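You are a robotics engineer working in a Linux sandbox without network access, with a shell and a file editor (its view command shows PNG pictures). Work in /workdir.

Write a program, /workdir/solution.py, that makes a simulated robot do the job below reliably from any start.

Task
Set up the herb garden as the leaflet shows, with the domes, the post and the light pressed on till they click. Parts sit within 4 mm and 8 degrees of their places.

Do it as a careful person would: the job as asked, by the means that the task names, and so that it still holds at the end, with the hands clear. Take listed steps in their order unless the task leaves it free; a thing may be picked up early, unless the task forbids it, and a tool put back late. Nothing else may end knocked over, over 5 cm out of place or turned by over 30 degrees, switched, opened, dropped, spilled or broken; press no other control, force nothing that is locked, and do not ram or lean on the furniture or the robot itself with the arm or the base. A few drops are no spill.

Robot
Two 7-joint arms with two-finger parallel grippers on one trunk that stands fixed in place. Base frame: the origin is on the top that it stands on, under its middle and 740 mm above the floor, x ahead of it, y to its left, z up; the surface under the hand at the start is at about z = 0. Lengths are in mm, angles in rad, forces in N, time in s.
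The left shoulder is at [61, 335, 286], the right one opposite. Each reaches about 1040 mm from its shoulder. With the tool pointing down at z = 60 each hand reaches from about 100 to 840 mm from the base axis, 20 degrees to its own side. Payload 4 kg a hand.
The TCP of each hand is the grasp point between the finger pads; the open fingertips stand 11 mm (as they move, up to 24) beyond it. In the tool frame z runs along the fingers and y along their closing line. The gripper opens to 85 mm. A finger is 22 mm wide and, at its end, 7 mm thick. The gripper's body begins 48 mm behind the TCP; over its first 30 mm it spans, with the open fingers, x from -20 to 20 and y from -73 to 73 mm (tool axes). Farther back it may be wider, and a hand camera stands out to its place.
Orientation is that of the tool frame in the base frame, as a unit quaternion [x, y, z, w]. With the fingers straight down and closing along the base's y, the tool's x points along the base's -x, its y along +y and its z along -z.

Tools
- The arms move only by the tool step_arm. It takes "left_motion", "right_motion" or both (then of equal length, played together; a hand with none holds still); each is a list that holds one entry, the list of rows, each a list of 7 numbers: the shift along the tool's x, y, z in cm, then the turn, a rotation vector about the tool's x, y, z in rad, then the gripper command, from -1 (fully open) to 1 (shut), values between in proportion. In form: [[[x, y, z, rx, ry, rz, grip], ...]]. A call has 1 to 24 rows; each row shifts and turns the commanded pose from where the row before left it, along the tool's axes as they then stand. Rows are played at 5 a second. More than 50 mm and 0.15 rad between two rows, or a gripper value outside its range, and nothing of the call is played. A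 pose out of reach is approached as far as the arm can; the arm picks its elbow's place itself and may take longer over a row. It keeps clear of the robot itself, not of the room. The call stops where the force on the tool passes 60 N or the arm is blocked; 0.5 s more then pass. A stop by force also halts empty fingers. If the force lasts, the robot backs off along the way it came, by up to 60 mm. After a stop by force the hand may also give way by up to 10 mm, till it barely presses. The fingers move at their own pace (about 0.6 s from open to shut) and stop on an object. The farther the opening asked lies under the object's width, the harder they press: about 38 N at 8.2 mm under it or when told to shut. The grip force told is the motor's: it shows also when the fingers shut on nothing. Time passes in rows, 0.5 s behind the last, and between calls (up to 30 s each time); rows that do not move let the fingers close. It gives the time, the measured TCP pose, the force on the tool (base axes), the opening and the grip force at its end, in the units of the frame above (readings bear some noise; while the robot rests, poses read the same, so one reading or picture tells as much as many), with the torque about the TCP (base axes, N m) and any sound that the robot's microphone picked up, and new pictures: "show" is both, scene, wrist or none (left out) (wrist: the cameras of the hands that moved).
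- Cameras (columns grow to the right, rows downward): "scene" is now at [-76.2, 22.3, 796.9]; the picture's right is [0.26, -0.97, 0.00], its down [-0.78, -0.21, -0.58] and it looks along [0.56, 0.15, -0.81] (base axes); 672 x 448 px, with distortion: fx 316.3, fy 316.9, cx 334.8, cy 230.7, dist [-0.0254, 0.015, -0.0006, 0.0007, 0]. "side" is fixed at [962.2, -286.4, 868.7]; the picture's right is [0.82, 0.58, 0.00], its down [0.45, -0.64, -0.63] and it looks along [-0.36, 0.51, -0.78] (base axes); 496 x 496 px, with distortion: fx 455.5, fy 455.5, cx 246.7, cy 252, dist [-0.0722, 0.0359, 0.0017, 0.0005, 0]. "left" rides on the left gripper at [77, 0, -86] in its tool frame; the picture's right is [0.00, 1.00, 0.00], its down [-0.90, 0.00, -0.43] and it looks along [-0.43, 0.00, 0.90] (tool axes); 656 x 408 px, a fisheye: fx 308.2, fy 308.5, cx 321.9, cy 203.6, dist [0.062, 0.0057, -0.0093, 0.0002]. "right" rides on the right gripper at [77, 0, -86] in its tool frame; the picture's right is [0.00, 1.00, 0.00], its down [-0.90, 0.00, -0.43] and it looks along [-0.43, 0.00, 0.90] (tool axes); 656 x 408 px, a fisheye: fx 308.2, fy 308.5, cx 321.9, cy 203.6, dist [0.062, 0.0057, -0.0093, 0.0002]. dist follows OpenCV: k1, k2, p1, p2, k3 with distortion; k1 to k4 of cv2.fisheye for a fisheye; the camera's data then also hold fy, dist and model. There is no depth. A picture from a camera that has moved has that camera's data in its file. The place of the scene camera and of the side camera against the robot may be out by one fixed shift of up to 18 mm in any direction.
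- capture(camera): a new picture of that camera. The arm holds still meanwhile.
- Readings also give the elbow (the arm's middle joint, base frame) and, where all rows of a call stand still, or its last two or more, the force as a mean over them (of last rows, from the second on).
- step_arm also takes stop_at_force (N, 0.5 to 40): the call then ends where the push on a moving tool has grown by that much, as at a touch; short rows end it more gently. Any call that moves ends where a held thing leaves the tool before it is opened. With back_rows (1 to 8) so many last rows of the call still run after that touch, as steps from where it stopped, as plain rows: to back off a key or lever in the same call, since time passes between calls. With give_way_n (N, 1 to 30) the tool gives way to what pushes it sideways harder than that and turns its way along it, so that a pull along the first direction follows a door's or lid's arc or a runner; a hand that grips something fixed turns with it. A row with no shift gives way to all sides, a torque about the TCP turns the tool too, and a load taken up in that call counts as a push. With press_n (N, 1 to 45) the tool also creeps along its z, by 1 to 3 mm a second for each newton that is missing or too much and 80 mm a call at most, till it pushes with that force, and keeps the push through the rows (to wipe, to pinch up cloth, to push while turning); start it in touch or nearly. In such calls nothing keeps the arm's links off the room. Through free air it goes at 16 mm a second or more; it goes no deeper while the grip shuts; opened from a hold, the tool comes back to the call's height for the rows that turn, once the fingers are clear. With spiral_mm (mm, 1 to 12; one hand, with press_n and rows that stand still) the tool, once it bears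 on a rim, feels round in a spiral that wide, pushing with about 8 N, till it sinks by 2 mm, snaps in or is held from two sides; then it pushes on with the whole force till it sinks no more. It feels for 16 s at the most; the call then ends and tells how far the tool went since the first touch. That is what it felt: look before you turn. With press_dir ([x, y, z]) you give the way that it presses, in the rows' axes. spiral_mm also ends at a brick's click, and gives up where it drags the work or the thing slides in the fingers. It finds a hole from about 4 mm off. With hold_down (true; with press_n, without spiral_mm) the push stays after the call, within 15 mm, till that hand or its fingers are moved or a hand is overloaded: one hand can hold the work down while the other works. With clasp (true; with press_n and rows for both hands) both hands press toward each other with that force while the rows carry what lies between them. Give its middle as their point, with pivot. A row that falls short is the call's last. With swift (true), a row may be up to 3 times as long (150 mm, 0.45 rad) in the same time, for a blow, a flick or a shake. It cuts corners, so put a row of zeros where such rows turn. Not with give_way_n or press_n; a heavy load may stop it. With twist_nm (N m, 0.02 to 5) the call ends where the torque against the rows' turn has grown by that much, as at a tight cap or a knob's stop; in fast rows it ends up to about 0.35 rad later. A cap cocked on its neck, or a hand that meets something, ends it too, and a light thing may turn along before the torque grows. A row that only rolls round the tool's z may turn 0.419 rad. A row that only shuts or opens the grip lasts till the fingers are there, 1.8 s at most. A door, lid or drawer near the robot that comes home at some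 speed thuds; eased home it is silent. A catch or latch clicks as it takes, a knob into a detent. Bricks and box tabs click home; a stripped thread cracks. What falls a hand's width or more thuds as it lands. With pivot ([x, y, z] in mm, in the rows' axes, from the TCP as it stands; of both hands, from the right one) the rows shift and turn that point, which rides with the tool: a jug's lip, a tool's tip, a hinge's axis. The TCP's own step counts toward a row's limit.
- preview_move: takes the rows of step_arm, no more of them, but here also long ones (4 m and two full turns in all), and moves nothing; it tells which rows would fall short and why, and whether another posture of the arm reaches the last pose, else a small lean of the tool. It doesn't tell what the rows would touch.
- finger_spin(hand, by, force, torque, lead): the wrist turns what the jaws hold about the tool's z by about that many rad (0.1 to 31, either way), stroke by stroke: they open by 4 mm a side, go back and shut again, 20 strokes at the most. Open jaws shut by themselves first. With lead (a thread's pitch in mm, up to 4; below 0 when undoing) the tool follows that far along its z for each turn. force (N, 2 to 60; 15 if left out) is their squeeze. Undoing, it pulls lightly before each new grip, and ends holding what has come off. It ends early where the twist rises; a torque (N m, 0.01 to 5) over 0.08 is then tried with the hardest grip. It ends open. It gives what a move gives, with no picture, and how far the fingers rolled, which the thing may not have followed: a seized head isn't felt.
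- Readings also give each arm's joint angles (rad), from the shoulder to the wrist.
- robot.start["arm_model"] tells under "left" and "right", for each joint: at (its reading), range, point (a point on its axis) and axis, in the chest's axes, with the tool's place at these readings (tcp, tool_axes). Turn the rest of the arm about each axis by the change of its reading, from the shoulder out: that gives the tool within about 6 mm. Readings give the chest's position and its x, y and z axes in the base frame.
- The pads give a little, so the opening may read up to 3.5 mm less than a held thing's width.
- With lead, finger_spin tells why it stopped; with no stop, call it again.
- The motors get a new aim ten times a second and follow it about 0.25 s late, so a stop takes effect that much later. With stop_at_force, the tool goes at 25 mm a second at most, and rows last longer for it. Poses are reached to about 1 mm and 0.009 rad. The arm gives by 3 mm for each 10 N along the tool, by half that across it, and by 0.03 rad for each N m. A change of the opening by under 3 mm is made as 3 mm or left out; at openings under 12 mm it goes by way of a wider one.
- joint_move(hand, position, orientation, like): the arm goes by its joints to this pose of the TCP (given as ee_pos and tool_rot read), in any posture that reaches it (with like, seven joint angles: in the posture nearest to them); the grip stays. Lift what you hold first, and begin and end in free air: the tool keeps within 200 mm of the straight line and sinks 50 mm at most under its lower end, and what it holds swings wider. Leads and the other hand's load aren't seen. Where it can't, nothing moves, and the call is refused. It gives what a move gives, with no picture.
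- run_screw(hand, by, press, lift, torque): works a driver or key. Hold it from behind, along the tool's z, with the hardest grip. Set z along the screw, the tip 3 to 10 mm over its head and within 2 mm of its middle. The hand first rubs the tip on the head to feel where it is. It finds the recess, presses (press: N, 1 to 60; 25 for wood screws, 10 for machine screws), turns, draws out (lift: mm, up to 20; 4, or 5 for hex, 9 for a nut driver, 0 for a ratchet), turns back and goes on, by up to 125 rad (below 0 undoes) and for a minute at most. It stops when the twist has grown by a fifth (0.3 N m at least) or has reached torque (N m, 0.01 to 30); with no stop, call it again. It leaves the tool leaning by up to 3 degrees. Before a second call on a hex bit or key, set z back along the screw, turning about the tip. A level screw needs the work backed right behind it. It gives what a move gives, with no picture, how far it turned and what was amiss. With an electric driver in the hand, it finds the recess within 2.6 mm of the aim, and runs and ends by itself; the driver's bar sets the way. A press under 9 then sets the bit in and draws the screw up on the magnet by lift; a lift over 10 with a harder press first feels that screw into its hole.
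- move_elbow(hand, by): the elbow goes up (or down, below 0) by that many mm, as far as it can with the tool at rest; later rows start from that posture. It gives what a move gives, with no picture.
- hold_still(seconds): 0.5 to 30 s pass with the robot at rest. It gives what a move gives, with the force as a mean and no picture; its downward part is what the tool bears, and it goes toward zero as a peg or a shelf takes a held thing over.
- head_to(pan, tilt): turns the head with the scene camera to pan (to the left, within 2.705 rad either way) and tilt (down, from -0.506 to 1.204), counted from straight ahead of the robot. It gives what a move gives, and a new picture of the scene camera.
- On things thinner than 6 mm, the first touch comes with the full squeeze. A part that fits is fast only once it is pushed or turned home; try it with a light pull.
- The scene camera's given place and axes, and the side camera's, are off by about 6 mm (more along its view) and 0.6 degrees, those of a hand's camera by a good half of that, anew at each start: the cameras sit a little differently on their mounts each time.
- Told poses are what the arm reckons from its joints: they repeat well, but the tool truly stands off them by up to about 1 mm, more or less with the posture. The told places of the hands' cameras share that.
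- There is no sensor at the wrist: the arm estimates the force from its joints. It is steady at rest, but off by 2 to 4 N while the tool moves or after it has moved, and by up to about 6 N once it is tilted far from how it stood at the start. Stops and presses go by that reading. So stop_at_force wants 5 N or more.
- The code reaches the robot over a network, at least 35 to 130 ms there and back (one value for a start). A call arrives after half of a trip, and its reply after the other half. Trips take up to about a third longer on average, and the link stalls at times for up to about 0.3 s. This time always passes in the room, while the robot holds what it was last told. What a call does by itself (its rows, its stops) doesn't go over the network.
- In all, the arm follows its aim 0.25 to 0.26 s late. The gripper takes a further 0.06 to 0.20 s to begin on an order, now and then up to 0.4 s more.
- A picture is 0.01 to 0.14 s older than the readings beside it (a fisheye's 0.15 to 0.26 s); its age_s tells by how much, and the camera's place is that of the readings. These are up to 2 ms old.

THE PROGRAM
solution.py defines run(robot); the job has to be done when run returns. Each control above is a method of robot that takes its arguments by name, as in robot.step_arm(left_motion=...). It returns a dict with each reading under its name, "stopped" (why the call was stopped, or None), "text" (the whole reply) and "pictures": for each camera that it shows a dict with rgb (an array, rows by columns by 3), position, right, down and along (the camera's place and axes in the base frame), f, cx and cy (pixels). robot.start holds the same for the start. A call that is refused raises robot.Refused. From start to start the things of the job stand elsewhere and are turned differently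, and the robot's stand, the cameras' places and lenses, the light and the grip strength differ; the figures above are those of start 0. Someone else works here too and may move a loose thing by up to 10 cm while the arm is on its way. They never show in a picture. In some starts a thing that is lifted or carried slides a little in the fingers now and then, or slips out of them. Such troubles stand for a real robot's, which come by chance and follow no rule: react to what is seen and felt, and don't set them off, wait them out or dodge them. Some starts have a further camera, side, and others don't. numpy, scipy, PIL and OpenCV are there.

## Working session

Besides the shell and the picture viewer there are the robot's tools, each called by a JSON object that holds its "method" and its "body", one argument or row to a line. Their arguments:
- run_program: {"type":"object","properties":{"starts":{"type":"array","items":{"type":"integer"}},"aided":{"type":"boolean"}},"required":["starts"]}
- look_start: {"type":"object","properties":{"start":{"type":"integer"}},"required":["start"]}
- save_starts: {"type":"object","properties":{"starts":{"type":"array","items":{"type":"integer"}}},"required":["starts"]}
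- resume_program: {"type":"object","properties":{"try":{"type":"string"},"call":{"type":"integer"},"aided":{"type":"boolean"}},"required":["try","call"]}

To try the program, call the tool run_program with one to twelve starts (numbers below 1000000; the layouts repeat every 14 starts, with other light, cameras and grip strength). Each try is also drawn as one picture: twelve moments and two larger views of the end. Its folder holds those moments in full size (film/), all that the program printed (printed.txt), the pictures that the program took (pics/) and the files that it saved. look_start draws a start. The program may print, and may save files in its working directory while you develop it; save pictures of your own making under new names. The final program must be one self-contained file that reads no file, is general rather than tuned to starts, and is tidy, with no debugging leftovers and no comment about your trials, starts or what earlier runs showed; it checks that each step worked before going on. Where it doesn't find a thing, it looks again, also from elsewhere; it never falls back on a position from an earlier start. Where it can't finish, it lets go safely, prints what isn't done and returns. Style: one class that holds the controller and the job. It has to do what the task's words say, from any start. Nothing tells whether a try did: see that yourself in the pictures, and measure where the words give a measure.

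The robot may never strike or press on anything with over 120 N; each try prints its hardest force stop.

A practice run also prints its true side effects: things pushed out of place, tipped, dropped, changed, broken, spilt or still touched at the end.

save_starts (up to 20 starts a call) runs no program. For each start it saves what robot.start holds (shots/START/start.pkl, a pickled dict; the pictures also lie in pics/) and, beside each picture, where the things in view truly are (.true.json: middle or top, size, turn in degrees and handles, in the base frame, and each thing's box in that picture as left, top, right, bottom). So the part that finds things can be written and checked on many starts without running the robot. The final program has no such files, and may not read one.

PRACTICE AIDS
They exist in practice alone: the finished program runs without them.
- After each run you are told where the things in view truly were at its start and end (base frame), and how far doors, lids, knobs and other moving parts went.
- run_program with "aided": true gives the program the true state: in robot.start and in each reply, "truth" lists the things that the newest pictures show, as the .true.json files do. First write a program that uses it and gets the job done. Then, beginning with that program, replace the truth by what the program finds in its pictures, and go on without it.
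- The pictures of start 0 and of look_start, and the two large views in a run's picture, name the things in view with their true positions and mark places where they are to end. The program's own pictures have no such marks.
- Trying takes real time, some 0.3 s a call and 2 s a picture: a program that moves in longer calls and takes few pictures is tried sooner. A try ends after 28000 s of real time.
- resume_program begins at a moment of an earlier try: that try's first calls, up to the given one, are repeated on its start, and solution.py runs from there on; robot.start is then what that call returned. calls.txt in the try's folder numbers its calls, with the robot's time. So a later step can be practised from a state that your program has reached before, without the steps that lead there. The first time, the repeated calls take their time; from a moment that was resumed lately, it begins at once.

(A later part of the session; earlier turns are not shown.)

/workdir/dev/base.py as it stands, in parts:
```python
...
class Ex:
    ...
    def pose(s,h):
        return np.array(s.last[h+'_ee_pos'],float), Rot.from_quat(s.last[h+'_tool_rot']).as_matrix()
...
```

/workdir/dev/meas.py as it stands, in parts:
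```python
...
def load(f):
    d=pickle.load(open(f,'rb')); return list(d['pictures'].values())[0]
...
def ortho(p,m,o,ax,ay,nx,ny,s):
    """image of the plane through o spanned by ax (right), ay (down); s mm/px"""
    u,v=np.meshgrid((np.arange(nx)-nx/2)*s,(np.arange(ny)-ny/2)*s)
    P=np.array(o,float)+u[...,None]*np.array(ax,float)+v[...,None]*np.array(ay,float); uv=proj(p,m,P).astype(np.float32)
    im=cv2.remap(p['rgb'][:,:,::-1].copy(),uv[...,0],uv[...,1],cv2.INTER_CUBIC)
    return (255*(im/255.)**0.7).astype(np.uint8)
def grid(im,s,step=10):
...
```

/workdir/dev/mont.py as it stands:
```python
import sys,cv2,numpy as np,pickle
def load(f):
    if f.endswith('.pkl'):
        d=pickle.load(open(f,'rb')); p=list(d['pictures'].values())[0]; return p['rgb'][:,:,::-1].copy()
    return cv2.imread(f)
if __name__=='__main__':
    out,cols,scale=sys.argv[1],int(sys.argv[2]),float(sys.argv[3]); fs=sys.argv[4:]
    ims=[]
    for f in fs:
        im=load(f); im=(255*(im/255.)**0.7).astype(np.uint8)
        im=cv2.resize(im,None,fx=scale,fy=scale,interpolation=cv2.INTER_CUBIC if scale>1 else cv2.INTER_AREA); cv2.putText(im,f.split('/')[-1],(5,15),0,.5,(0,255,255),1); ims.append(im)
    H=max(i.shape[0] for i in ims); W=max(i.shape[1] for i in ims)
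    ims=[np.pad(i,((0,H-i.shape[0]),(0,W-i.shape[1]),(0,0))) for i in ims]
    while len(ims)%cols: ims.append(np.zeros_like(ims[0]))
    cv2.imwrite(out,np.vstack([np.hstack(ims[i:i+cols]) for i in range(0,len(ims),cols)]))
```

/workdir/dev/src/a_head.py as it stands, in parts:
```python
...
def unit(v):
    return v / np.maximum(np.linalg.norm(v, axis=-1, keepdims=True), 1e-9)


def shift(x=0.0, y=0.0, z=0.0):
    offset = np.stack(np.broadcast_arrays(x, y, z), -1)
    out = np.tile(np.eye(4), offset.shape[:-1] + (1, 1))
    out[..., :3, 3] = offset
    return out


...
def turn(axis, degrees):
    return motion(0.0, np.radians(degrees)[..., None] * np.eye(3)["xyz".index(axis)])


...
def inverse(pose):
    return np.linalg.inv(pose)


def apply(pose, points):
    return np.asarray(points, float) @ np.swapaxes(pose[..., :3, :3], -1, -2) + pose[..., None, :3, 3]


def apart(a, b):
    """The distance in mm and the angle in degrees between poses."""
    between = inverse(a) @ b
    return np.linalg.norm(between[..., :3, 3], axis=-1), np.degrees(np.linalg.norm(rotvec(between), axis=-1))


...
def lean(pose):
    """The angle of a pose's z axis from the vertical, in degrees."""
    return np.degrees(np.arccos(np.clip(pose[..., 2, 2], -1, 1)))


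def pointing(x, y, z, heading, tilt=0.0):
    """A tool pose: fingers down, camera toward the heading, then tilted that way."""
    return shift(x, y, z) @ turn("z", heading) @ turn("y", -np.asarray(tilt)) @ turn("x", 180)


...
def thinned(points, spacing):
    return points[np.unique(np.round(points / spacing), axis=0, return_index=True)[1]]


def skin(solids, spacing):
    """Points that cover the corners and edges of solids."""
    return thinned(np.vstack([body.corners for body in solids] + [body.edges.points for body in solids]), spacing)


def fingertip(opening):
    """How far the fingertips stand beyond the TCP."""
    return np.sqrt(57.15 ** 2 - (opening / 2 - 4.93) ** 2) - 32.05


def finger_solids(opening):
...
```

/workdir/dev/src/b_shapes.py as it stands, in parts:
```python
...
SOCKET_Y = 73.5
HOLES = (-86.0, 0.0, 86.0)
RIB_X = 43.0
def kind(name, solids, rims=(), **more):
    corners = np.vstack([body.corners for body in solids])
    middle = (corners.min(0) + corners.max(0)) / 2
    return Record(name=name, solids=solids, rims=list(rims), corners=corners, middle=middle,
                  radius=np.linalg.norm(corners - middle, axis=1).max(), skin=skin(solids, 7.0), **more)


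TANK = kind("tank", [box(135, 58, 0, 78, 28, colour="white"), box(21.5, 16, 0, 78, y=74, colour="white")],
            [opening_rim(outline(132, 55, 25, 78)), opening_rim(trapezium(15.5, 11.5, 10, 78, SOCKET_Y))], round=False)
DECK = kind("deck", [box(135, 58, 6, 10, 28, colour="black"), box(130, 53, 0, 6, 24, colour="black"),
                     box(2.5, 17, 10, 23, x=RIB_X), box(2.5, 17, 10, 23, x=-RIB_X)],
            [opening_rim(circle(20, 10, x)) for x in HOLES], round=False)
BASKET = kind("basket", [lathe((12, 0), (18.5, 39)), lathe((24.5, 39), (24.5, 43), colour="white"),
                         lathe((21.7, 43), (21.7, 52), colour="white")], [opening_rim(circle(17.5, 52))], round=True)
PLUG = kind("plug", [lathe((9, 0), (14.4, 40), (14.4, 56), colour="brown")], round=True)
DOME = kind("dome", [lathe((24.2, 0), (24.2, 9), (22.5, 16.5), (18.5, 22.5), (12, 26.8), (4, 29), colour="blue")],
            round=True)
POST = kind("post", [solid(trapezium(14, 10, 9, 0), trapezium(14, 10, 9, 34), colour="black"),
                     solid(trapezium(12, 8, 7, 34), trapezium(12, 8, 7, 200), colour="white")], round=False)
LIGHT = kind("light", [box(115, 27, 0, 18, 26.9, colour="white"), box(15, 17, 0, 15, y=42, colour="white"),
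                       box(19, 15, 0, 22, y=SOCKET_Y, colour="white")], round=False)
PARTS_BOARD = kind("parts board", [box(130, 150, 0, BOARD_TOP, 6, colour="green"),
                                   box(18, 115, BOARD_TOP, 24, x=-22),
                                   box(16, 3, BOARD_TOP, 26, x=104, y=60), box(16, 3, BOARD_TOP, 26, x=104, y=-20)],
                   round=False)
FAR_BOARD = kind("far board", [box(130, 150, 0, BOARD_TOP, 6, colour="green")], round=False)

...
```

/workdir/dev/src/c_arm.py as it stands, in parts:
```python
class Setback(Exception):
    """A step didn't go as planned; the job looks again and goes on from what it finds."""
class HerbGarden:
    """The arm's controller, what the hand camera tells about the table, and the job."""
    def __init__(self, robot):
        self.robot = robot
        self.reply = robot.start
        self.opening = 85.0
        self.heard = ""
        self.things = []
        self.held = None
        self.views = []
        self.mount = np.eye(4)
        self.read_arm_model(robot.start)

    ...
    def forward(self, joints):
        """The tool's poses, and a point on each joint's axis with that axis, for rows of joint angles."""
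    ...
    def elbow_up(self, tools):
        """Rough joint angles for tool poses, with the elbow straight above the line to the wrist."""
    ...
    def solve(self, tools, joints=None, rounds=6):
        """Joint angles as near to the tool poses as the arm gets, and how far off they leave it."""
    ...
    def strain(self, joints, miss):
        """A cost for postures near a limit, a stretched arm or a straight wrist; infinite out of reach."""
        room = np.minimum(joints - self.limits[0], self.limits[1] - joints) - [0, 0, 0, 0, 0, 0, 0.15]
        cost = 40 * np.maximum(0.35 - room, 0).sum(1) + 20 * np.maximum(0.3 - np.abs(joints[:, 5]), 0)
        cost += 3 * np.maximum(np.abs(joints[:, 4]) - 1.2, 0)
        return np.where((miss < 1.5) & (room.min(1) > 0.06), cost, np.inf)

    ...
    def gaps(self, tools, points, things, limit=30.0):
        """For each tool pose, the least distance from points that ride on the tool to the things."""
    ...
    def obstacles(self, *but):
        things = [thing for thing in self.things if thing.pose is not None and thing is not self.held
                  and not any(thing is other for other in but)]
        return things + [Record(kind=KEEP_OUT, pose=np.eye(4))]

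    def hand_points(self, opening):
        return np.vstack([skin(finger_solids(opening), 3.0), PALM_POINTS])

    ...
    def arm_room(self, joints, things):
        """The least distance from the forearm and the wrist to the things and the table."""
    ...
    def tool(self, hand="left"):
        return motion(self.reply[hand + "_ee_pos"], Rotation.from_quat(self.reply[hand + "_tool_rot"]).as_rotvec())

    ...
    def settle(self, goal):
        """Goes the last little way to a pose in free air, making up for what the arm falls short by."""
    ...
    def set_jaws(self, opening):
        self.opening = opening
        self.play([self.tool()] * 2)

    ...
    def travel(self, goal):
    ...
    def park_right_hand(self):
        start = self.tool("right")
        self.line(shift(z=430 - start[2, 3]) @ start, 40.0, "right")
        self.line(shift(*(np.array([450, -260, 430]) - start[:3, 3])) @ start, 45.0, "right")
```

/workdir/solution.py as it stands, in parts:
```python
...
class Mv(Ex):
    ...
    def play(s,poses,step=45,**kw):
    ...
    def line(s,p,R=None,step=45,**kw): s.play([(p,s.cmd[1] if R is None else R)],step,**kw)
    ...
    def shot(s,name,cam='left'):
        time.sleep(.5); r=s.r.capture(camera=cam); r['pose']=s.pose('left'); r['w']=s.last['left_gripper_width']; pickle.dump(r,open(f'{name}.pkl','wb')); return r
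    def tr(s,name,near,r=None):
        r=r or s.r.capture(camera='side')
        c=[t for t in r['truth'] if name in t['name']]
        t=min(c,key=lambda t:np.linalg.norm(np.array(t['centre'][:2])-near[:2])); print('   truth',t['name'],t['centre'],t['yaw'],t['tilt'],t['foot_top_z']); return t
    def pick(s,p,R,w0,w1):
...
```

```bash
cd /workdir/dev/src && cat >> b_shapes.py <<'E'


def grip_family(point, headings, pitches, width, depth, squeeze, play, cost=0.0, fits=True, aside=0.0):
    """Grips that close on a point of a thing, `depth` behind the fingertips.

    The jaws come `play` wider than the thing and shut to `squeeze` under its width. With `aside`, a pitched
    finger meets the point that much nearer to its lower corner. `fits` tells whether they serve to fit the thing.
    """
    return [Record(tool=pointing(*point, heading, pitch) @ shift(x=aside * np.sign(pitch), z=depth - fingertip(width)),
                   width=width, wide=min(width + play, 85.0), shut=max(width - squeeze, 0.0),
                   cost=cost + abs(pitch) / 12, fits=fits) for heading in headings for pitch in pitches]


def both_ways(*angles):
    return [sign * angle for angle in angles for sign in (1, -1)]


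def low_grips(x, y, headings, pitches, width, floor, **options):
    """Grips on a low thing whose fingers end just over the floor, however they are pitched."""
    return [grip for pitch in pitches for grip in
            grip_family((x, y, floor + 11 * abs(np.sin(np.radians(pitch)))), headings, [pitch], width, 0.0, **options)]


AROUND = range(0, 360, 15)
DECK.grips = [grip for x in (RIB_X, -RIB_X) for grip in
              low_grips(x, 0, (90, 270), [0] + both_ways(8, 16, 24), 5.0, 12.0, squeeze=5, play=26)]
BASKET.grips = (grip_family((0, 0, 48.5), AROUND, [0, 10, -10], 43.5, 4.0, 5, 22)
                + grip_family((0, 0, 48.5), AROUND, both_ways(20, 30, 40, 50, 60, 70, 80), 49.0, 9.0, 6, 18, 1.0))
PLUG.grips = grip_family((0, 0, 49), AROUND, [0] + both_ways(10, 20, 30, 40, 50, 60, 70, 80), 29.0, 6.5, 5, 20)
DOME.grips = (grip_family((0, 0, 2.5), AROUND, [0], 48.0, 0.0, 9, 18)
              + grip_family((0, 0, 4.0), AROUND, both_ways(10), 48.0, 0.0, 9, 18, 1.0)
              + [grip for pitch in (20, 30, 40) for grip in
                 grip_family((0, 0, 2 + 5 * np.sin(np.radians(pitch))), AROUND, both_ways(pitch), 48.0, 0.0, 9, 18,
                             pitch / 10, aside=6.0)])
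POST.grips = (grip_family((0, 0, 188), (0, 180), [0] + both_ways(10, 20, 30), 14.0, 14.0, 14, 26)
              + [grip for z in (105, 135, 185) for grip in
                 grip_family((0, 0, z), (90, 270), both_ways(70, 80, 90), 24.0, 9.5, 24, 24, fits=False)])
LIGHT.grips = (low_grips(0, SOCKET_Y, (90, 270), [0] + both_ways(10, 20, 30), 38.0, 4.0, squeeze=38, play=24)
               + [grip for skew in (0, 12, -12, 24, -24) for x, y, heading, width in
                  ((0, SOCKET_Y, 90, 38.0), (0, 46, 90, 30.0), (0, 0, 0, 54.0), (70, 0, 0, 54.0), (-70, 0, 0, 54.0))
                  for grip in low_grips(x, y, (heading + skew, heading + skew + 180), (0, 25, 40, 50, 56, 61), width,
                                        2.5, squeeze=width, play=26 + abs(skew), fits=False,
                                        cost=abs(skew) / 3 + np.hypot(x, y - 10) / 20)])

# How far above its seat each part starts, and the height on the part of what surrounds the seat.
DECK.lead, BASKET.lead, PLUG.lead, DOME.lead, POST.lead, LIGHT.lead = 30, 55, 65, 28, 55, 32
DECK.ledge, BASKET.ledge, PLUG.ledge, DOME.ledge, POST.ledge, LIGHT.ledge = 0, 39, 49, -1, 0, 0
APPROACH = 55.0
LIFT = 45.0
E
cat > e_plan.py <<'E'

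    # ------------------------------------------------------------ choosing grips

    def usable_grips(self, part):
        """The grips of a kind of part whose open fingers come in without touching the part itself."""
        if part.name not in self.grip_lists:
            itself = [Record(kind=part, pose=np.eye(4))]
            wide = np.array([grip.wide for grip in part.grips])
            tools = np.array([grip.tool for grip in part.grips])
            gap = np.zeros(len(tools))
            for opening in np.unique(wide):
                chosen, points = wide == opening, self.hand_points(opening)
                gap[chosen] = np.min([self.gaps(tools[chosen] @ shift(z=-back), points, itself, 3.0)
                                      for back in (0, 15, 35)], 0)
            self.grip_lists[part.name] = [grip for grip, room in zip(part.grips, gap) if room > 1.0]
        return self.grip_lists[part.name]

    def reach_cost(self, tools, lift):
        """What it costs the arm to come to the tool poses along the fingers and from above."""
        joints, miss = self.solve(tools)
        cost = self.strain(joints, miss)
        alive = np.isfinite(cost)
        for other in (tools @ shift(z=-APPROACH), shift(z=lift) @ tools):
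            if alive.any():
                cost[alive] = np.maximum(cost[alive], self.strain(*self.solve(other[alive], joints[alive])))
        return cost, joints

    def rate(self, thing, tools, grips, lift, releasing=False):
        """What it costs to have the hand on the thing at the tool poses; infinite where it can't be."""
        openings = np.array([min(grip.width + 12, grip.wide) if releasing else grip.wide for grip in grips])
        sizes = np.c_[openings, [grip.width for grip in grips]]
        _, first, same = np.unique(np.c_[np.round(tools[:, :3].reshape(-1, 12), 2) + 0.0, sizes], axis=0,
                                   return_index=True, return_inverse=True)
        tools, sizes = tools[first], sizes[first]
        cost, joints = self.reach_cost(tools, lift)
        things = self.obstacles(thing)
        for opening, width in np.unique(sizes, axis=0):
            alive = np.flatnonzero(np.isfinite(cost) & (sizes == [opening, width]).all(1))
            wide, shut = self.hand_points(opening), self.hand_points(width)
            for points, way, least in ((wide, lambda at: at, 0.7), (shut, lambda at: at, 0.7),
                                       (wide, lambda at: shift(z=8) @ at, 2.0),
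                                       (wide, lambda at: at @ shift(z=-25), 2.0),
                                       (wide, lambda at: at @ shift(z=-APPROACH), 4.0),
                                       (shut, lambda at: shift(z=lift / 2) @ at, 2.0),
                                       (shut, lambda at: shift(z=lift) @ at, 4.0)):
                if len(alive):
                    room = self.room(way(tools[alive]), points, things)
                    cost[alive] += np.where(room < least, np.inf, (least > 1) * 0.7 * np.maximum(9 - room, 0))
                    alive = alive[room >= least]
        alive = np.isfinite(cost)
        if alive.any():
            cost[alive] += np.where(self.arm_room(joints[alive], things[:-1]) < 8, np.inf, 0)
        return cost[same.ravel()]

    def release_height(self, grip, pose, floor):
        """How far above the pose a thing must be let go for the fingers to stay over the floor."""
        lowest = apply(pose @ grip.tool, skin(finger_solids(grip.width)[::3], 3.0))[..., 2].min(-1)
        return np.maximum(floor + 2 - lowest, 0)

    def fitting_costs(self, thing, grips, seats):
        """For each grip, the cost of fitting the thing with it and the best of the seat's equal poses."""
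        floor = seats[0][2, 3] + thing.kind.ledge
        tools = np.concatenate([shift(z=self.release_height(grip, seats[0], floor)) @ seats @ grip.tool
                                for grip in grips])
        cost = self.rate(thing, tools, [grip for grip in grips for _ in seats], thing.kind.lead, True)
        cost = cost.reshape(len(grips), -1) + 0.5 * np.abs(self.elbow_up(tools)[:, 6]).reshape(len(grips), -1)
        return cost.min(1), cost.argmin(1)

    def picking_costs(self, thing, pose, grips):
        tools = pose @ np.array([grip.tool for grip in grips])
        return (self.rate(thing, tools, grips, LIFT) + [grip.cost for grip in grips]
                + 0.5 * np.abs(self.elbow_up(tools)[:, 6]) + lean(tools @ turn("x", 180)) / 25)

    def plan(self, thing, seats):
        """A grip, and either the seat that it leads to or a spot where the thing can be gripped anew."""
        grips = self.usable_grips(thing.kind)
        costs = self.picking_costs(thing, thing.pose, grips)
        takes = [(cost, grip) for cost, grip in zip(costs, grips) if np.isfinite(cost)]
        if not takes:
            raise Setback("no grip reaches the " + thing.kind.name)
        direct = [(cost, grip) for cost, grip in takes if grip.fits]
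        if direct:
            fitting, which = self.fitting_costs(thing, [grip for _, grip in direct], seats)
            total = fitting + [cost for cost, _ in direct]
            best = total.argmin()
            if np.isfinite(total[best]):
                return Record(grip=direct[best][1], seat=which[best], spot=None, cost=total[best])
        takes.sort(key=lambda take: take[0])
        return self.plan_spot(thing, seats, takes[:6])

    def plan_spot(self, thing, seats, takes):
        """The best spot to stand the thing on with one of the grips, so that another one can fit it."""
        finishing = [grip for grip in self.usable_grips(thing.kind) if grip.fits]
        fitting, _ = self.fitting_costs(thing, finishing, seats)
        finishing = [finishing[i] for i in np.argsort(fitting)[:6] if np.isfinite(fitting[i])]
        if not finishing:
            raise Setback("no grip reaches the seat of the " + thing.kind.name)
        spots, spot_costs = self.free_spots(thing)
        pairs = [(spot, take) for take in range(len(takes)) for spot in range(len(spots))]
        tools = np.concatenate([spots @ grip.tool for _, grip in takes])
        joints = self.elbow_up(tools)
        rough = (self.strain(joints, apart(self.forward(joints)[0], tools)[0] / 10) + np.abs(joints[:, 6])
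                 + np.concatenate([spot_costs + cost for cost, _ in takes]))
        order = np.argsort(rough)[:np.isfinite(rough).sum()]
        for first in range(0, min(len(order), 1500), 100):
            batch = order[first:first + 100]
            cost = rough[batch] + self.rate(thing, tools[batch], [takes[pairs[i][1]][1] for i in batch], LIFT, True)
            for index in np.argsort(cost)[:min(np.isfinite(cost).sum(), 12)]:
                spot, take = pairs[batch[index]]
                if self.picking_costs(thing, spots[spot], finishing).min() < 14:
                    return Record(grip=takes[take][1], seat=None, spot=spots[spot], cost=cost[index])
        raise Setback("no spot to set the " + thing.kind.name + " down")

    def free_spots(self, thing):
        """Upright poses on bare table or board with room around them, and a cost for each."""
        x, y, heading = (grid.ravel() for grid in np.meshgrid(np.arange(200, 860, 30), np.arange(-120, 340, 30),
                                                              np.arange(0, 360, 20)))
        spots = shift(x, y, 0) @ turn("z", heading)
        foot = thinned(thing.kind.skin[thing.kind.skin[:, 2] < 1], 20.0)
        rim = np.vstack([foot + 12 * unit(foot - foot.mean(0)), foot])
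        height = self.bare_height(apply(spots, rim))
        level = np.isfinite(height).all(1) & (np.ptp(np.nan_to_num(height), axis=1) < 1)
        spots = shift(z=height[level, 0]) @ spots[level]
        room = self.gaps(shift(z=40) @ spots, thinned(thing.kind.skin, 15.0), self.obstacles(thing), 40.0)
        room = np.minimum(room, 4 * self.gaps(shift(z=9) @ spots, rim, self.obstacles(thing), 10.0))
        way = sum(np.linalg.norm(spots[:, :2, 3] - other.pose[:2, 3], axis=1) for other in (thing, self.tank))
        return spots[room > 20], (way / 100 + (40 - room) / 4)[room > 20]
E
cd /workdir && sed -i 's/        self.views = \[\]/        self.views = []\n        self.grip_lists = {}/' dev/src/c_arm.py && cat > dev/truthkit.py <<'E'


def truth_things(truth):
    out = []
    K = {'tank': TANK, 'deck': DECK, 'basket': BASKET, 'plug': PLUG, 'dome': DOME, 'post': POST, 'light': LIGHT, 'board': PARTS_BOARD}
    for t in truth:
        k = K.get(t['name'].split()[-1])
        if k is None: continue
        R = turn('z', t['yaw'])
        if k is POST and t['tilt'] > 45: R = R @ turn('x', 90)
        elif k.round and t['tilt'] > 45: R = R @ turn('y', t['tilt'])
        p = shift(*t['centre']) @ R @ shift(*-k.middle)
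        if k in (TANK, PARTS_BOARD): p[2, 3] = 0
        out.append(Record(kind=k, pose=p, true=t, in_hand=None))
    return out
E
cat > dev/t2.py <<'E'
import pickle,sys,json,glob
exec(''.join(open('/workdir/dev/'+f).read() for f in ['src/a_head.py','src/b_shapes.py','src/c_arm.py','src/e_plan.py','truthkit.py']))
np.set_printoptions(precision=1,suppress=True,linewidth=170)
def bare(self,P):
    h=np.where((P[...,1]<390)&(P[...,0]>90),0.,np.nan)
    for b in self.things:
        if 'board' in b.kind.name:
            l=apply(inverse(b.pose),P.reshape(-1,3)).reshape(P.shape); h=np.where((abs(l[...,0])<130)&(abs(l[...,1])<150),10.,h)
    return h
HerbGarden.bare_height=bare
def desc(T): 
    z=T[:3,2]; return f"({T[0,3]:.0f},{T[1,3]:.0f},{T[2,3]:.0f}) cam {np.degrees(np.arctan2(T[1,0],T[0,0])):.0f} tilt {lean(T@turn('x',180)):.0f}{'^' if T[2,0]>0.01 else 'v' if T[2,0]<-.01 else ''}"
for s in map(int,sys.argv[1:]):
    st=pickle.load(open(f'/workdir/shots/{s}/start.pkl','rb')); T={}
    for f in glob.glob(f'/workdir/shots/{s}/pics/*.true.json'):
        j=json.load(open(f))
        for t in (j if isinstance(j,list) else j['things']): T[(t['name'],tuple(t['centre']))]=t
    g=HerbGarden(Record(start=st)); g.things=truth_things(T.values()); g.tank=[t for t in g.things if t.kind is TANK][0]
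    deck=[t for t in g.things if t.kind is DECK][0]; g.things.append(Record(kind=FAR_BOARD,pose=shift(deck.pose[0,3]+50,200,0)))
    print('--',s)
    for k,z in ((DECK,72),(BASKET,43),(PLUG,46),(DOME,86),(POST,44),(LIGHT,230)):
        for n,th in enumerate([t for t in g.things if t.kind is k]):
            seats=g.tank.pose@shift(HOLES[n] if k.round else 0,SOCKET_Y if k is POST else 0,z)@turn('z',np.array(AROUND if k.round else (0,180) if k is DECK else (0,)))
            for rep in range(2):
                t0=time.time()
                try: p=g.plan(th,seats)
                except Setback as e: print(k.name,th.pose[:3,3],'FAIL',e); th.pose=seats[0]; break
                goal=seats[p.seat] if p.spot is None else p.spot
                if p.cost>6 or k in(POST,LIGHT): print(f"{k.name} c{p.cost:.1f} w{p.grip.width:.0f} {desc(th.pose@p.grip.tool)} -> {desc(goal@p.grip.tool)} {'' if p.spot is None else 'SPOT'} {time.time()-t0:.1f}s")
                th.pose=goal
                if p.spot is None: break
E
python3 dev/t2.py 0 4 6 7 9 11 13
```

```text
-- 0
basket c6.3 w49 (237,275,68) cam -8 tilt 40v -> (535,317,101) cam 63 tilt 40v  0.6s
plug [438.7 256.9   8.1] FAIL no grip reaches the plug
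dome c10.6 w48 (291,353,36) cam 52 tilt 40v -> (536,318,112) cam 63 tilt 40v  0.6s
dome c8.3 w48 (221,197,37) cam -45 tilt 30v -> (539,229,112) cam 63 tilt 30v  0.6s
post c16.3 w24 (159,111,38) cam -90 tilt 20v -> (668,337,200) cam -30 tilt 70^ SPOT 0.6s
post c1.2 w14 (680,330,209) cam 60 tilt 0 -> (609,228,243) cam -87 tilt 0  0.1s
light c12.9 w54 (882,162,36) cam 4 tilt 25^ -> (726,267,36) cam -20 tilt 25^ SPOT 0.7s
light c13.7 w38 (821,298,40) cam 70 tilt 30^ -> (598,227,260) cam 3 tilt 30^  0.3s
-- 4
basket c25.4 w49 (461,168,38) cam -72 tilt 16^ -> (793,200,61) cam 55 tilt 80^ SPOT 1.6s
dome c8.4 w48 (249,211,37) cam -27 tilt 30v -> (593,211,112) cam -88 tilt 30v  0.6s
post c15.5 w24 (170,115,38) cam -95 tilt 20v -> (696,178,190) cam 10 tilt 70^ SPOT 0.6s
post c2.7 w14 (710,182,199) cam -80 tilt 10^ -> (521,235,243) cam -103 tilt 10^  0.1s
light c20.9 w38 (1006,166,35) cam -2 tilt 56^ -> (853,189,35) cam 10 tilt 56^ SPOT 0.6s
light c21.2 w38 (865,191,40) cam -170 tilt 20v -> (529,231,260) cam -13 tilt 20v  0.3s
-- 6
basket c6.3 w49 (476,347,34) cam 21 tilt 45v -> (551,251,102) cam -50 tilt 30^  0.6s
basket c7.3 w49 (441,94,36) cam 40 tilt 36^ -> (590,83,101) cam 55 tilt 40v  0.5s
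plug c6.5 w29 (220,343,70) cam 55 tilt 50v -> (547,235,106) cam -125 tilt 50v  0.5s
dome c10.7 w48 (277,377,33) cam 77 tilt 40v -> (550,238,112) cam -125 tilt 40v  0.6s
dome c8.4 w48 (230,209,37) cam -32 tilt 30v -> (574,166,112) cam 55 tilt 30v  0.6s
dome c6.2 w48 (223,121,37) cam -47 tilt 20v -> (585,75,112) cam -110 tilt 20v  1.0s
post c17.6 w24 (164,123,38) cam -92 tilt 20v -> (475,73,190) cam -110 tilt 70^ SPOT 0.6s
post c0.7 w14 (470,60,199) cam -20 tilt 0 -> (643,174,243) cam -80 tilt 0  0.1s
light c24.8 w54 (930,215,33) cam -50 tilt 56^ -> (751,251,33) cam -36 tilt 56^ SPOT 0.7s
light c4.7 w38 (854,211,40) cam 30 tilt 30^ -> (631,172,260) cam 10 tilt 30^  0.3s
-- 7
dome c17.6 w48 (196,374,34) cam 77 tilt 40v -> (624,144,112) cam 69 tilt 40v  0.2s
dome c7.3 w48 (236,175,37) cam -47 tilt 20v -> (608,219,112) cam -66 tilt 20v  0.8s
post c16.9 w24 (172,119,38) cam -95 tilt 20v -> (491,79,190) cam 50 tilt 70^ SPOT 0.6s
post c0.7 w14 (500,90,199) cam -40 tilt 0 -> (534,209,243) cam -81 tilt 0  0.1s
light c24.9 w54 (974,287,35) cam -36 tilt 56^ -> (784,283,33) cam -48 tilt 56^ SPOT 0.6s
light c1.9 w38 (763,171,39) cam 30 tilt 10^ -> (530,208,259) cam 9 tilt 10^  0.4s
-- 9
dome c14.5 w48 (217,368,32) cam 67 tilt 40v -> (509,276,112) cam -85 tilt 40v  0.3s
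dome c8.3 w48 (226,191,37) cam -45 tilt 30v -> (558,209,112) cam -85 tilt 30v  0.6s
post c14.1 w24 (164,104,38) cam -90 tilt 20v -> (668,337,190) cam -30 tilt 70^ SPOT 0.6s
post c0.9 w14 (680,330,199) cam 60 tilt 0 -> (618,257,243) cam -55 tilt 0  0.1s
light c27.9 w38 (1036,241,33) cam -21 tilt 61^ -> (874,240,33) cam 18 tilt 61^ SPOT 0.6s
light c4.8 w38 (884,241,40) cam 30 tilt 30^ -> (609,250,260) cam 35 tilt 30^  0.3s
-- 11
basket c15.4 w49 (287,396,36) cam -31 tilt 29^ -> (607,81,96) cam -168 tilt 70v  0.3s
plug c7.3 w29 (172,323,70) cam 0 tilt 50v -> (606,77,106) cam -153 tilt 50v  0.4s
dome c10.5 w48 (235,281,37) cam -14 tilt 30v -> (617,78,112) cam -108 tilt 30v  0.4s
post c14.5 w24 (175,100,38) cam -89 tilt 20v -> (505,103,190) cam -110 tilt 70^ SPOT 0.7s
post c1.0 w14 (500,90,199) cam -20 tilt 0 -> (550,173,243) cam 87 tilt 0  0.1s
light c19.8 w54 (988,159,32) cam -16 tilt 50^ -> (820,168,34) cam 52 tilt 50^ SPOT 0.8s
light c1.8 w38 (780,239,39) cam -50 tilt 10^ -> (546,173,259) cam -3 tilt 10^  0.3s
-- 13
dome c7.4 w48 (221,157,37) cam -35 tilt 20v -> (576,81,112) cam -105 tilt 20v  0.7s
dome c20.7 w48 (157,364,32) cam 70 tilt 40v -> (592,159,112) cam -135 tilt 40v  0.1s
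post c14.0 w24 (156,100,38) cam -89 tilt 20v -> (696,148,190) cam 10 tilt 70^ SPOT 0.6s
post c2.7 w14 (710,152,199) cam -80 tilt 10^ -> (528,187,243) cam -105 tilt 10^  0.1s
light [977.3 200.5  10. ] FAIL no spot to set the light down
```

```bash
cd /workdir && cat > dev/x1.py <<'E'

import pickle
np.set_printoptions(precision=1,suppress=True,linewidth=170)
class X(HerbGarden):
    def bare_height(self,P):
        h=np.where((P[...,1]<390)&(P[...,0]>90),0.,np.nan)
        for b in self.things:
            if 'board' in b.kind.name:
                l=apply(inverse(b.pose),P.reshape(-1,3)).reshape(P.shape); h=np.where((abs(l[...,0])<130)&(abs(l[...,1])<150),10.,h)
                if b.kind is FAR_BOARD: h=np.where((abs(l[...,0])<175)&(abs(l[...,1])<200),np.nan,h)
        return h
    def rep(self,tag,goal=None):
        L=self.reply; T=self.tool()
        print(f"[{tag}] t={L['time_s']} p={T[:3,3]} err={None if goal is None else np.round(apart(T,goal),1)} F={L['left_contact_force']} w={L['left_gripper_width']} f={L['left_finger_force']} q={np.round(self.joints(),1)} stop={str(L['stopped'])[:60]} {self.heard}"); self.heard=''
    def shot(self,name,cam='left'):
        time.sleep(.5); r=self.robot.capture(camera=cam); r['tool']=self.tool(); r['w']=self.width(); pickle.dump(r,open(f'{name}.pkl','wb')); return r
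    def tr(self,kind):
        for cam in ('side','scene','left'):
            try: r=self.robot.capture(camera=cam)
            except self.robot.Refused: continue
            c=[t for t in truth_things(r['truth']) if t.kind is kind]
            if c: t=c[0].true; print('   truth',t['name'],t['centre'],t['yaw'],t['tilt'],t['foot_top_z']); return c[0]
    def pick(self,thing,grip,name):
        goal=thing.pose@grip.tool; self.opening=grip.wide
        self.travel(goal@shift(z=-APPROACH)); self.rep('pre',goal@shift(z=-APPROACH)); self.settle(goal@shift(z=-APPROACH)); self.shot(name+'_pre')
        self.line(goal,10,stop_at_force=10); self.rep('at',goal); self.settle(goal); self.rep('at',goal)
        self.set_jaws(grip.shut); self.rep('shut'); thing.in_hand=inverse(self.tool())@thing.pose; self.held=thing
        self.line(shift(z=LIFT)@goal,15); self.rep('lift'); self.shot(name+'_held')
    def setdown(self,thing,grip,spot,name):
        goal=spot@inverse(thing.in_hand); self.travel(shift(z=LIFT)@goal); self.settle(shift(z=20)@goal); self.rep('over'); self.shot(name+'_over'); self.tr(thing.kind)
        self.line(shift(z=-4)@goal,3,stop_at_force=6); self.rep('down',goal); self.set_jaws(min(grip.width+14,85)); self.held=None; self.rep('open')
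        self.line(self.tool()@shift(z=-APPROACH),15); self.shot(name+'_left'); thing.pose=self.tr(thing.kind).pose
    def run(self):
        self.things=truth_things(self.robot.start['truth']); get=lambda k:[t for t in self.things if t.kind is k][0]
        self.tank=get(TANK); deck=get(DECK); self.things.append(Record(kind=FAR_BOARD,pose=shift(deck.pose[0,3]+50,200,0)))
        self.park_right_hand()
        post,light=get(POST),get(LIGHT)
        seats=(self.tank.pose@shift(0,0,230))[None]
        p=self.plan(light,seats); print(p)
        if p.spot is not None: self.pick(light,p.grip,'light1'); self.setdown(light,p.grip,p.spot,'light1')
        seats=(self.tank.pose@shift(0,SOCKET_Y,44))[None]
        p=self.plan(post,seats); self.pick(post,p.grip,'post1'); self.setdown(post,p.grip,p.spot,'post1')
        p=self.plan(post,seats); self.pick(post,p.grip,'post2')
        self.tank.pose=self.tr(TANK).pose; seats=(self.tank.pose@shift(0,SOCKET_Y,44))[None]
        goal=seats[0]@inverse(post.in_hand); self.travel(shift(z=55)@goal); self.settle(shift(z=45)@goal); self.shot('post2_over'); self.tr(POST); self.tr(TANK)
        self.line(shift(z=-30)@goal,4,stop_at_force=7); self.rep('in',goal); self.tr(POST)
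        for f in (10,16,22,30,40):
            self.play([self.tool()]*5,press_n=f); snap='snap' in self.heard or 'click' in self.heard; self.rep(f'press {f}'); self.tr(POST)
            if snap: break
        self.set_jaws(40); self.held=None; self.line(self.tool()@shift(z=-APPROACH),15); self.shot('post2_left'); post.pose=self.tr(POST).pose
        top=post.pose[2,3]+200; seats=(self.tank.pose@shift(0,0,top-12))[None]
        p=self.plan(light,seats); print(p.spot); self.pick(light,p.grip,'light2')
        goal=seats[0]@inverse(light.in_hand); self.travel(shift(z=45)@goal); self.settle(shift(z=28)@goal); self.shot('light2_over'); self.tr(LIGHT); self.shot('light2_side','scene')
        self.line(shift(z=-15)@goal,3,stop_at_force=7); self.rep('on',goal); self.tr(LIGHT)
        for f in (10,16,22,30,40):
            self.play([self.tool()]*5,press_n=f); snap='snap' in self.heard or 'click' in self.heard; self.rep(f'press {f}'); self.tr(LIGHT)
            if snap: break
        self.set_jaws(62); self.held=None; self.line(self.tool()@shift(z=-APPROACH),15); self.shot('light2_left'); self.tr(LIGHT); self.tr(POST)

def run(robot):
    try: X(robot).run()
    except Setback as e: print('SETBACK',e)
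E
cat dev/src/{a_head,b_shapes,c_arm,e_plan}.py dev/truthkit.py dev/x1.py > solution.py
```

```text
(no output)
```

{"method": "run_program", "body": {
  "starts": [9],
  "aided": true
}}

```text
start 9: the program ran to its end; ended at 4 s after 2 calls; force stops 0; side effects: none; picture: runs/010_start9/film.png
truly, at the start (base frame, mm): herb garden tank middle [571.0, 224.0, 39.0], turned -55.0 degrees; grow deck middle [802.0, 230.0, 22.0], turned -92.0 degrees; grow basket middle [325.0, 310.0, 36.0], turned -65.0 degrees; peat plug middle [230.0, 282.0, 38.0], turned -177.0 degrees; grow basket middle [362.0, 196.0, 36.0], turned -180.0 degrees; peat plug middle [290.0, 195.0, 38.0], turned -180.0 degrees; grow basket middle [363.0, 106.0, 36.0], turned -180.0 degrees; peat plug middle [155.0, 59.0, 38.0], turned 43.0 degrees; grow dome middle [213.0, 359.0, 21.0], turned 127.0 degrees; grow dome middle [222.0, 195.0, 25.0], turned -180.0 degrees; grow dome middle [223.0, 105.0, 25.0], turned -180.0 degrees; lamp post middle [164.0, 194.0, 24.0], turned 0.0 degrees; grow light middle [1013.0, 240.0, 21.0], turned -99.0 degrees; herb garden leaflet middle [487.0, -90.0, 133.0], turned 175.0 degrees; herb garden parts board middle [268.0, 195.0, 12.0], turned -180.0 degrees
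truly, at the end (base frame, mm): herb garden tank middle [571.0, 224.0, 39.0], turned -55.0 degrees; grow deck middle [802.0, 230.0, 22.0], turned -92.0 degrees; grow basket middle [325.0, 310.0, 36.0], turned -65.0 degrees; peat plug middle [230.0, 282.0, 38.0], turned -177.0 degrees; grow basket middle [362.0, 196.0, 36.0], turned -180.0 degrees; peat plug middle [290.0, 195.0, 38.0], turned -180.0 degrees; grow basket middle [363.0, 106.0, 36.0], turned -180.0 degrees; peat plug middle [155.0, 59.0, 38.0], turned 43.0 degrees; grow dome middle [213.0, 359.0, 21.0], turned 127.0 degrees; grow dome middle [222.0, 195.0, 25.0], turned -180.0 degrees; grow dome middle [223.0, 105.0, 25.0], turned -180.0 degrees; lamp post middle [164.0, 194.0, 24.0], turned 0.0 degrees; grow light middle [1013.0, 240.0, 21.0], turned -99.0 degrees; herb garden leaflet middle [487.0, -90.0, 133.0], turned 175.0 degrees; herb garden parts board middle [268.0, 195.0, 12.0], turned -180.0 degrees
SETBACK no spot to set the light down
```

```bash
cd /workdir && cat > dev/t3.py <<'E'
import pickle,sys,json,glob
exec(''.join(open('/workdir/dev/'+f).read() for f in ['src/a_head.py','src/b_shapes.py','src/c_arm.py','src/e_plan.py','truthkit.py','x1.py']))
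s=9
st=pickle.load(open(f'/workdir/shots/{s}/start.pkl','rb')); T={}
for f in glob.glob(f'/workdir/shots/{s}/pics/*.true.json'):
    j=json.load(open(f))
    for t in (j if isinstance(j,list) else j['things']): T[(t['name'],tuple(t['centre']))]=t
g=X(Record(start=st)); g.things=truth_things(T.values()); get=lambda k:[t for t in g.things if t.kind is k][0]
g.tank=get(TANK); deck=get(DECK); g.things.append(Record(kind=FAR_BOARD,pose=shift(deck.pose[0,3]+50,200,0)))
sp,c=g.free_spots(get(LIGHT)); print(len(sp)); print(np.unique(sp[:,:3,3],axis=0))
sp,c=g.free_spots(get(POST)); print(len(sp)); print(len(np.unique(sp[:,:3,3],axis=0)))
E
python3 dev/t3.py | tr '\n' ' '
```

```text
0 [] 570 59 
```

```bash
cd /workdir/dev && python3 - <<'E'
from meas import *
m=np.load('mount3.npy')
p=load('../runs/007_start3/light0.pkl'); a=grid(ortho(p,m,[950,180,10],[1,0,0],[0,-1,0],620,620,0.8),0.8,50)
p=load('../runs/007_start3/deck0.pkl'); b=grid(ortho(p,m,[950,180,10],[1,0,0],[0,-1,0],620,620,0.8),0.8,50)
p=load('../runs/007_start3/deck2.pkl'); c=grid(ortho(p,m,[800,180,10],[1,0,0],[0,-1,0],620,620,0.8),0.8,50)
cv2.imwrite('../v/a.png',np.hstack([a,b,c]))
E
```

```text
(no output)
```

View /workdir/v/a.png

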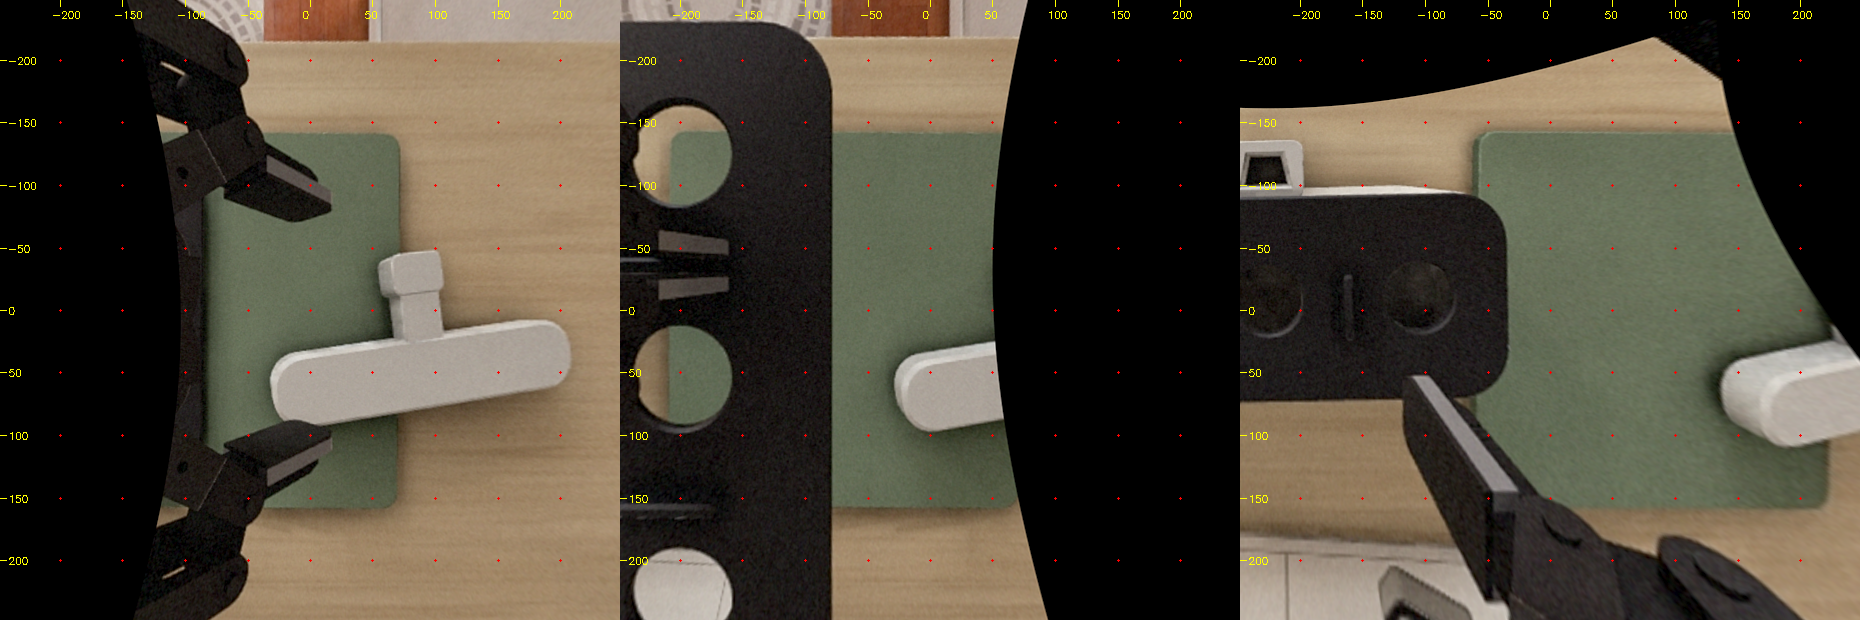

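```bash
cd /workdir && sed -i 's/FAR_BOARD = kind("far board", \[box(130, 150, 0, BOARD_TOP, 6,/FAR_BOARD = kind("far board", [box(140, 150, 0, BOARD_TOP, 10,/; s/box(130, 150, 0, BOARD_TOP, 6, colour="green")/box(130, 150, 0, BOARD_TOP, 10, colour="green")/' dev/src/b_shapes.py && python3 - <<'E'
s=open('/workdir/dev/x1.py').read()
s=s.replace("                if b.kind is FAR_BOARD: h=np.where((abs(l[...,0])<175)&(abs(l[...,1])<200),np.nan,h)\n","")
s=s.replace("shift(deck.pose[0,3]+50,200,0)","shift(881,172,0)")
s=s.replace("        post,light=get(POST),get(LIGHT)\n","""        post,light=get(POST),get(LIGHT)
        seats=self.tank.pose@shift(z=72)@turn('z',np.array([0,180])); p=self.plan(deck,seats); self.pick(deck,p.grip,'deck'); self.setdown(deck,p.grip,seats[p.seat],'deck')
""")
open('/workdir/dev/x1.py','w').write(s)
E
cat dev/src/{a_head,b_shapes,c_arm,e_plan}.py dev/truthkit.py dev/x1.py > solution.py
```

```text
(no output)
```

{"method": "run_program", "body": {
  "starts": [8],
  "aided": true
}}

```text
start 8: the program ran to its end; ended at 52 s after 39 calls; force stops 0; side effects: none; picture: runs/011_start8/film.png
truly, at the start (base frame, mm): herb garden tank middle [558.0, 177.0, 39.0], turned -83.0 degrees; grow deck middle [821.0, 218.0, 22.0], turned -91.0 degrees; grow basket middle [352.0, 302.0, 36.0], turned 71.0 degrees; peat plug middle [187.0, 364.0, 28.0], turned -5.0 degrees; grow basket middle [369.0, 202.0, 36.0], turned -180.0 degrees; peat plug middle [297.0, 202.0, 38.0], turned -180.0 degrees; grow basket middle [394.0, 104.0, 36.0], turned -120.0 degrees; peat plug middle [327.0, 120.0, 38.0], turned 179.0 degrees; grow dome middle [248.0, 329.0, 25.0], turned 20.0 degrees; grow dome middle [229.0, 202.0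, 25.0], turned -180.0 degrees; grow dome middle [229.0, 112.0, 25.0], turned -180.0 degrees; lamp post middle [171.0, 202.0, 24.0], turned 0.0 degrees; grow light middle [1027.0, 222.0, 21.0], turned -165.0 degrees; herb garden leaflet middle [586.0, -89.0, 133.0], turned -178.0 degrees; herb garden parts board middle [275.0, 202.0, 12.0], turned -180.0 degrees
truly, at the end (base frame, mm): herb garden tank middle [558.0, 177.0, 39.0], turned -83.0 degrees; grow deck middle [542.0, 174.0, 84.0], turned -83.0 degrees; grow basket middle [352.0, 302.0, 36.0], turned 71.0 degrees; peat plug middle [187.0, 364.0, 28.0], turned -5.0 degrees; grow basket middle [369.0, 202.0, 36.0], turned -180.0 degrees; peat plug middle [297.0, 202.0, 38.0], turned -180.0 degrees; grow basket middle [394.0, 104.0, 36.0], turned -120.0 degrees; peat plug middle [327.0, 120.0, 38.0], turned 179.0 degrees; grow dome middle [248.0, 329.0, 25.0], turned 20.0 degrees; grow dome middle [229.0, 202.0, 25.0], turned -180.0 degrees; grow dome middle [229.0, 112.0, 25.0], turned -180.0 degrees; lamp post middle [171.0, 202.0, 24.0], turned 0.0 degrees; grow light middle [990.0, 206.0, 21.0], turned -173.0 degrees; herb garden parts board middle [893.0, 217.0, 5.0], turned 179.0 degrees; herb garden leaflet middle [586.0, -89.0, 133.0], turned -178.0 degrees
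[pre] t=11.0 p=[799.6 261.  102.8] err=[0.5 0.5] F=[-1.0, 0.6, 0.2] w=31.3 f=0.0 q=[ 0.1  1.   0.   0.9  0.   1.  -0.1] stop=None 
[at] t=16.7 p=[815.6 260.6  50.1] err=[1.  0.3] F=[-2.3, 0.3, 1.8] w=31.3 f=0.1 q=[ 0.1  1.1  0.   0.8  0.   0.9 -0.1] stop=None 
[at] t=19.1 p=[815.1 260.5  49.1] err=[0.8 0.3] F=[-1.4, 0.2, 0.8] w=31.3 f=0.1 q=[ 0.1  1.1  0.   0.8  0.   0.9 -0.1] stop=None 
[shut] t=20.5 p=[815.1 260.6  48.8] err=None F=[-2.1, 0.5, 1.2] w=4.8 f=33.1 q=[ 0.1  1.1  0.   0.8  0.   0.9 -0.1] stop=None 
[lift] t=21.9 p=[815.1 261.8  95.7] err=None F=[-2.1, -0.2, -3.3] w=4.8 f=34.2 q=[ 0.1  1.1  0.   0.8  0.   1.  -0.1] stop=None 
[over] t=28.1 p=[531.2 215.9 130.4] err=None F=[-2.3, 0.1, -0.5] w=4.8 f=33.6 q=[ 0.4  0.5  0.2  1.9  0.1  0.5 -0.5] stop=None 
   truth grow deck [543.0, 175.0, 103.0] -83.0 1 [90.0, 117.0]
[down] t=31.1 p=[530.  216.1 113.1] err=[2.8 0.2] F=[-0.8, 1.1, -0.1] w=4.8 f=33.6 q=[ 0.4  0.5  0.2  1.9  0.1  0.4 -0.5] stop=stopped in row 8 (left hand): the force on the tool changed  
[open] t=32.2 p=[530.4 216.2 113.6] err=None F=[-0.9, 1.0, 1.5] w=18.9 f=0.1 q=[ 0.4  0.5  0.2  1.9  0.1  0.4 -0.5] stop=None 
   truth grow deck [542.0, 174.0, 84.0] -83.0 0 [72.0, 95.0]
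namespace(grip=namespace(tool=array([[-0.6,  0.2, -0.7, 15.5],
       [ 0.1,  1. ,  0.2, -3.3],
       [ 0.8,  0. , -0.6, 24.2],
       [ 0. ,  0. ,  0. ,  1. ]]), width=54.0, wide=85.0, shut=0.0, cost=np.float64(8.666666666666668), fits=False), seat=None, spot=array([[ -0.5,   0.9,   0. , 830. ],
       [ -0.9,  -0.5,   0. , 180. ],
       [  0. ,   0. ,   1. ,  10. ],
       [  0. ,   0. ,   0. ,   1. ]]), cost=np.float64(20.2751903037912))
[pre] t=38.1 p=[960.6 249.9  66.8] err=[3.1 0.7] F=[-2.3, 0.6, 1.8] w=84.8 f=0.1 q=[ 0.2  1.2  0.2  0.8  0.2  0.2 -0.4] stop=None 
[at] t=43.9 p=[1004.   251.    35.9] err=[1.9 0.3] F=[-4.1, 1.9, 3.1] w=85.3 f=0.9 q=[ 0.2  1.4  0.1  0.5  0.1  0.4 -0.4] stop=None 
[at] t=46.3 p=[1003.7  250.5   33.4] err=[1.  0.3] F=[-3.2, 3.2, 3.2] w=85.3 f=0.8 q=[ 0.2  1.4  0.1  0.5  0.1  0.4 -0.4] stop=None 
[shut] t=48.1 p=[1005.   251.1   38.7] err=None F=[-3.0, 3.4, 5.0] w=56.5 f=34.6 q=[ 0.2  1.4  0.2  0.5  0.1  0.4 -0.4] stop=None 
[lift] t=49.8 p=[1001.6  250.7   72.7] err=None F=[-1.0, 2.2, -1.4] w=53.1 f=34.1 q=[ 0.2  1.4  0.1  0.5  0.1  0.4 -0.3] stop=None 
SETBACK stopped in row 5 (left hand): the held thing left the tool; the commanded pose is now the measured one
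```

```bash
cd /workdir && python3 dev/mont.py v/a.png 2 1.3 runs/011_start8/{light1_pre,light1_held}.pkl; ls runs/011_start8/film; tail -12 runs/011_start8/calls.txt | cut -c1-200
```

```text
00_0s.png
01_9s.png
02_17s.png
03_17s.png
04_22s.png
05_27s.png
06_34s.png
07_39s.png
08_45s.png
09_45s.png
10_50s.png
11_52s.png
28 38.9 s step_arm
29 39.7 s step_arm
30 40.5 s step_arm
31 41.1 s capture
32 43.9 s step_arm
33 44.7 s step_arm
34 45.5 s step_arm
35 46.3 s step_arm
36 48.1 s step_arm
37 49.8 s step_arm
38 50.4 s capture
39 52.1 s step_arm
```

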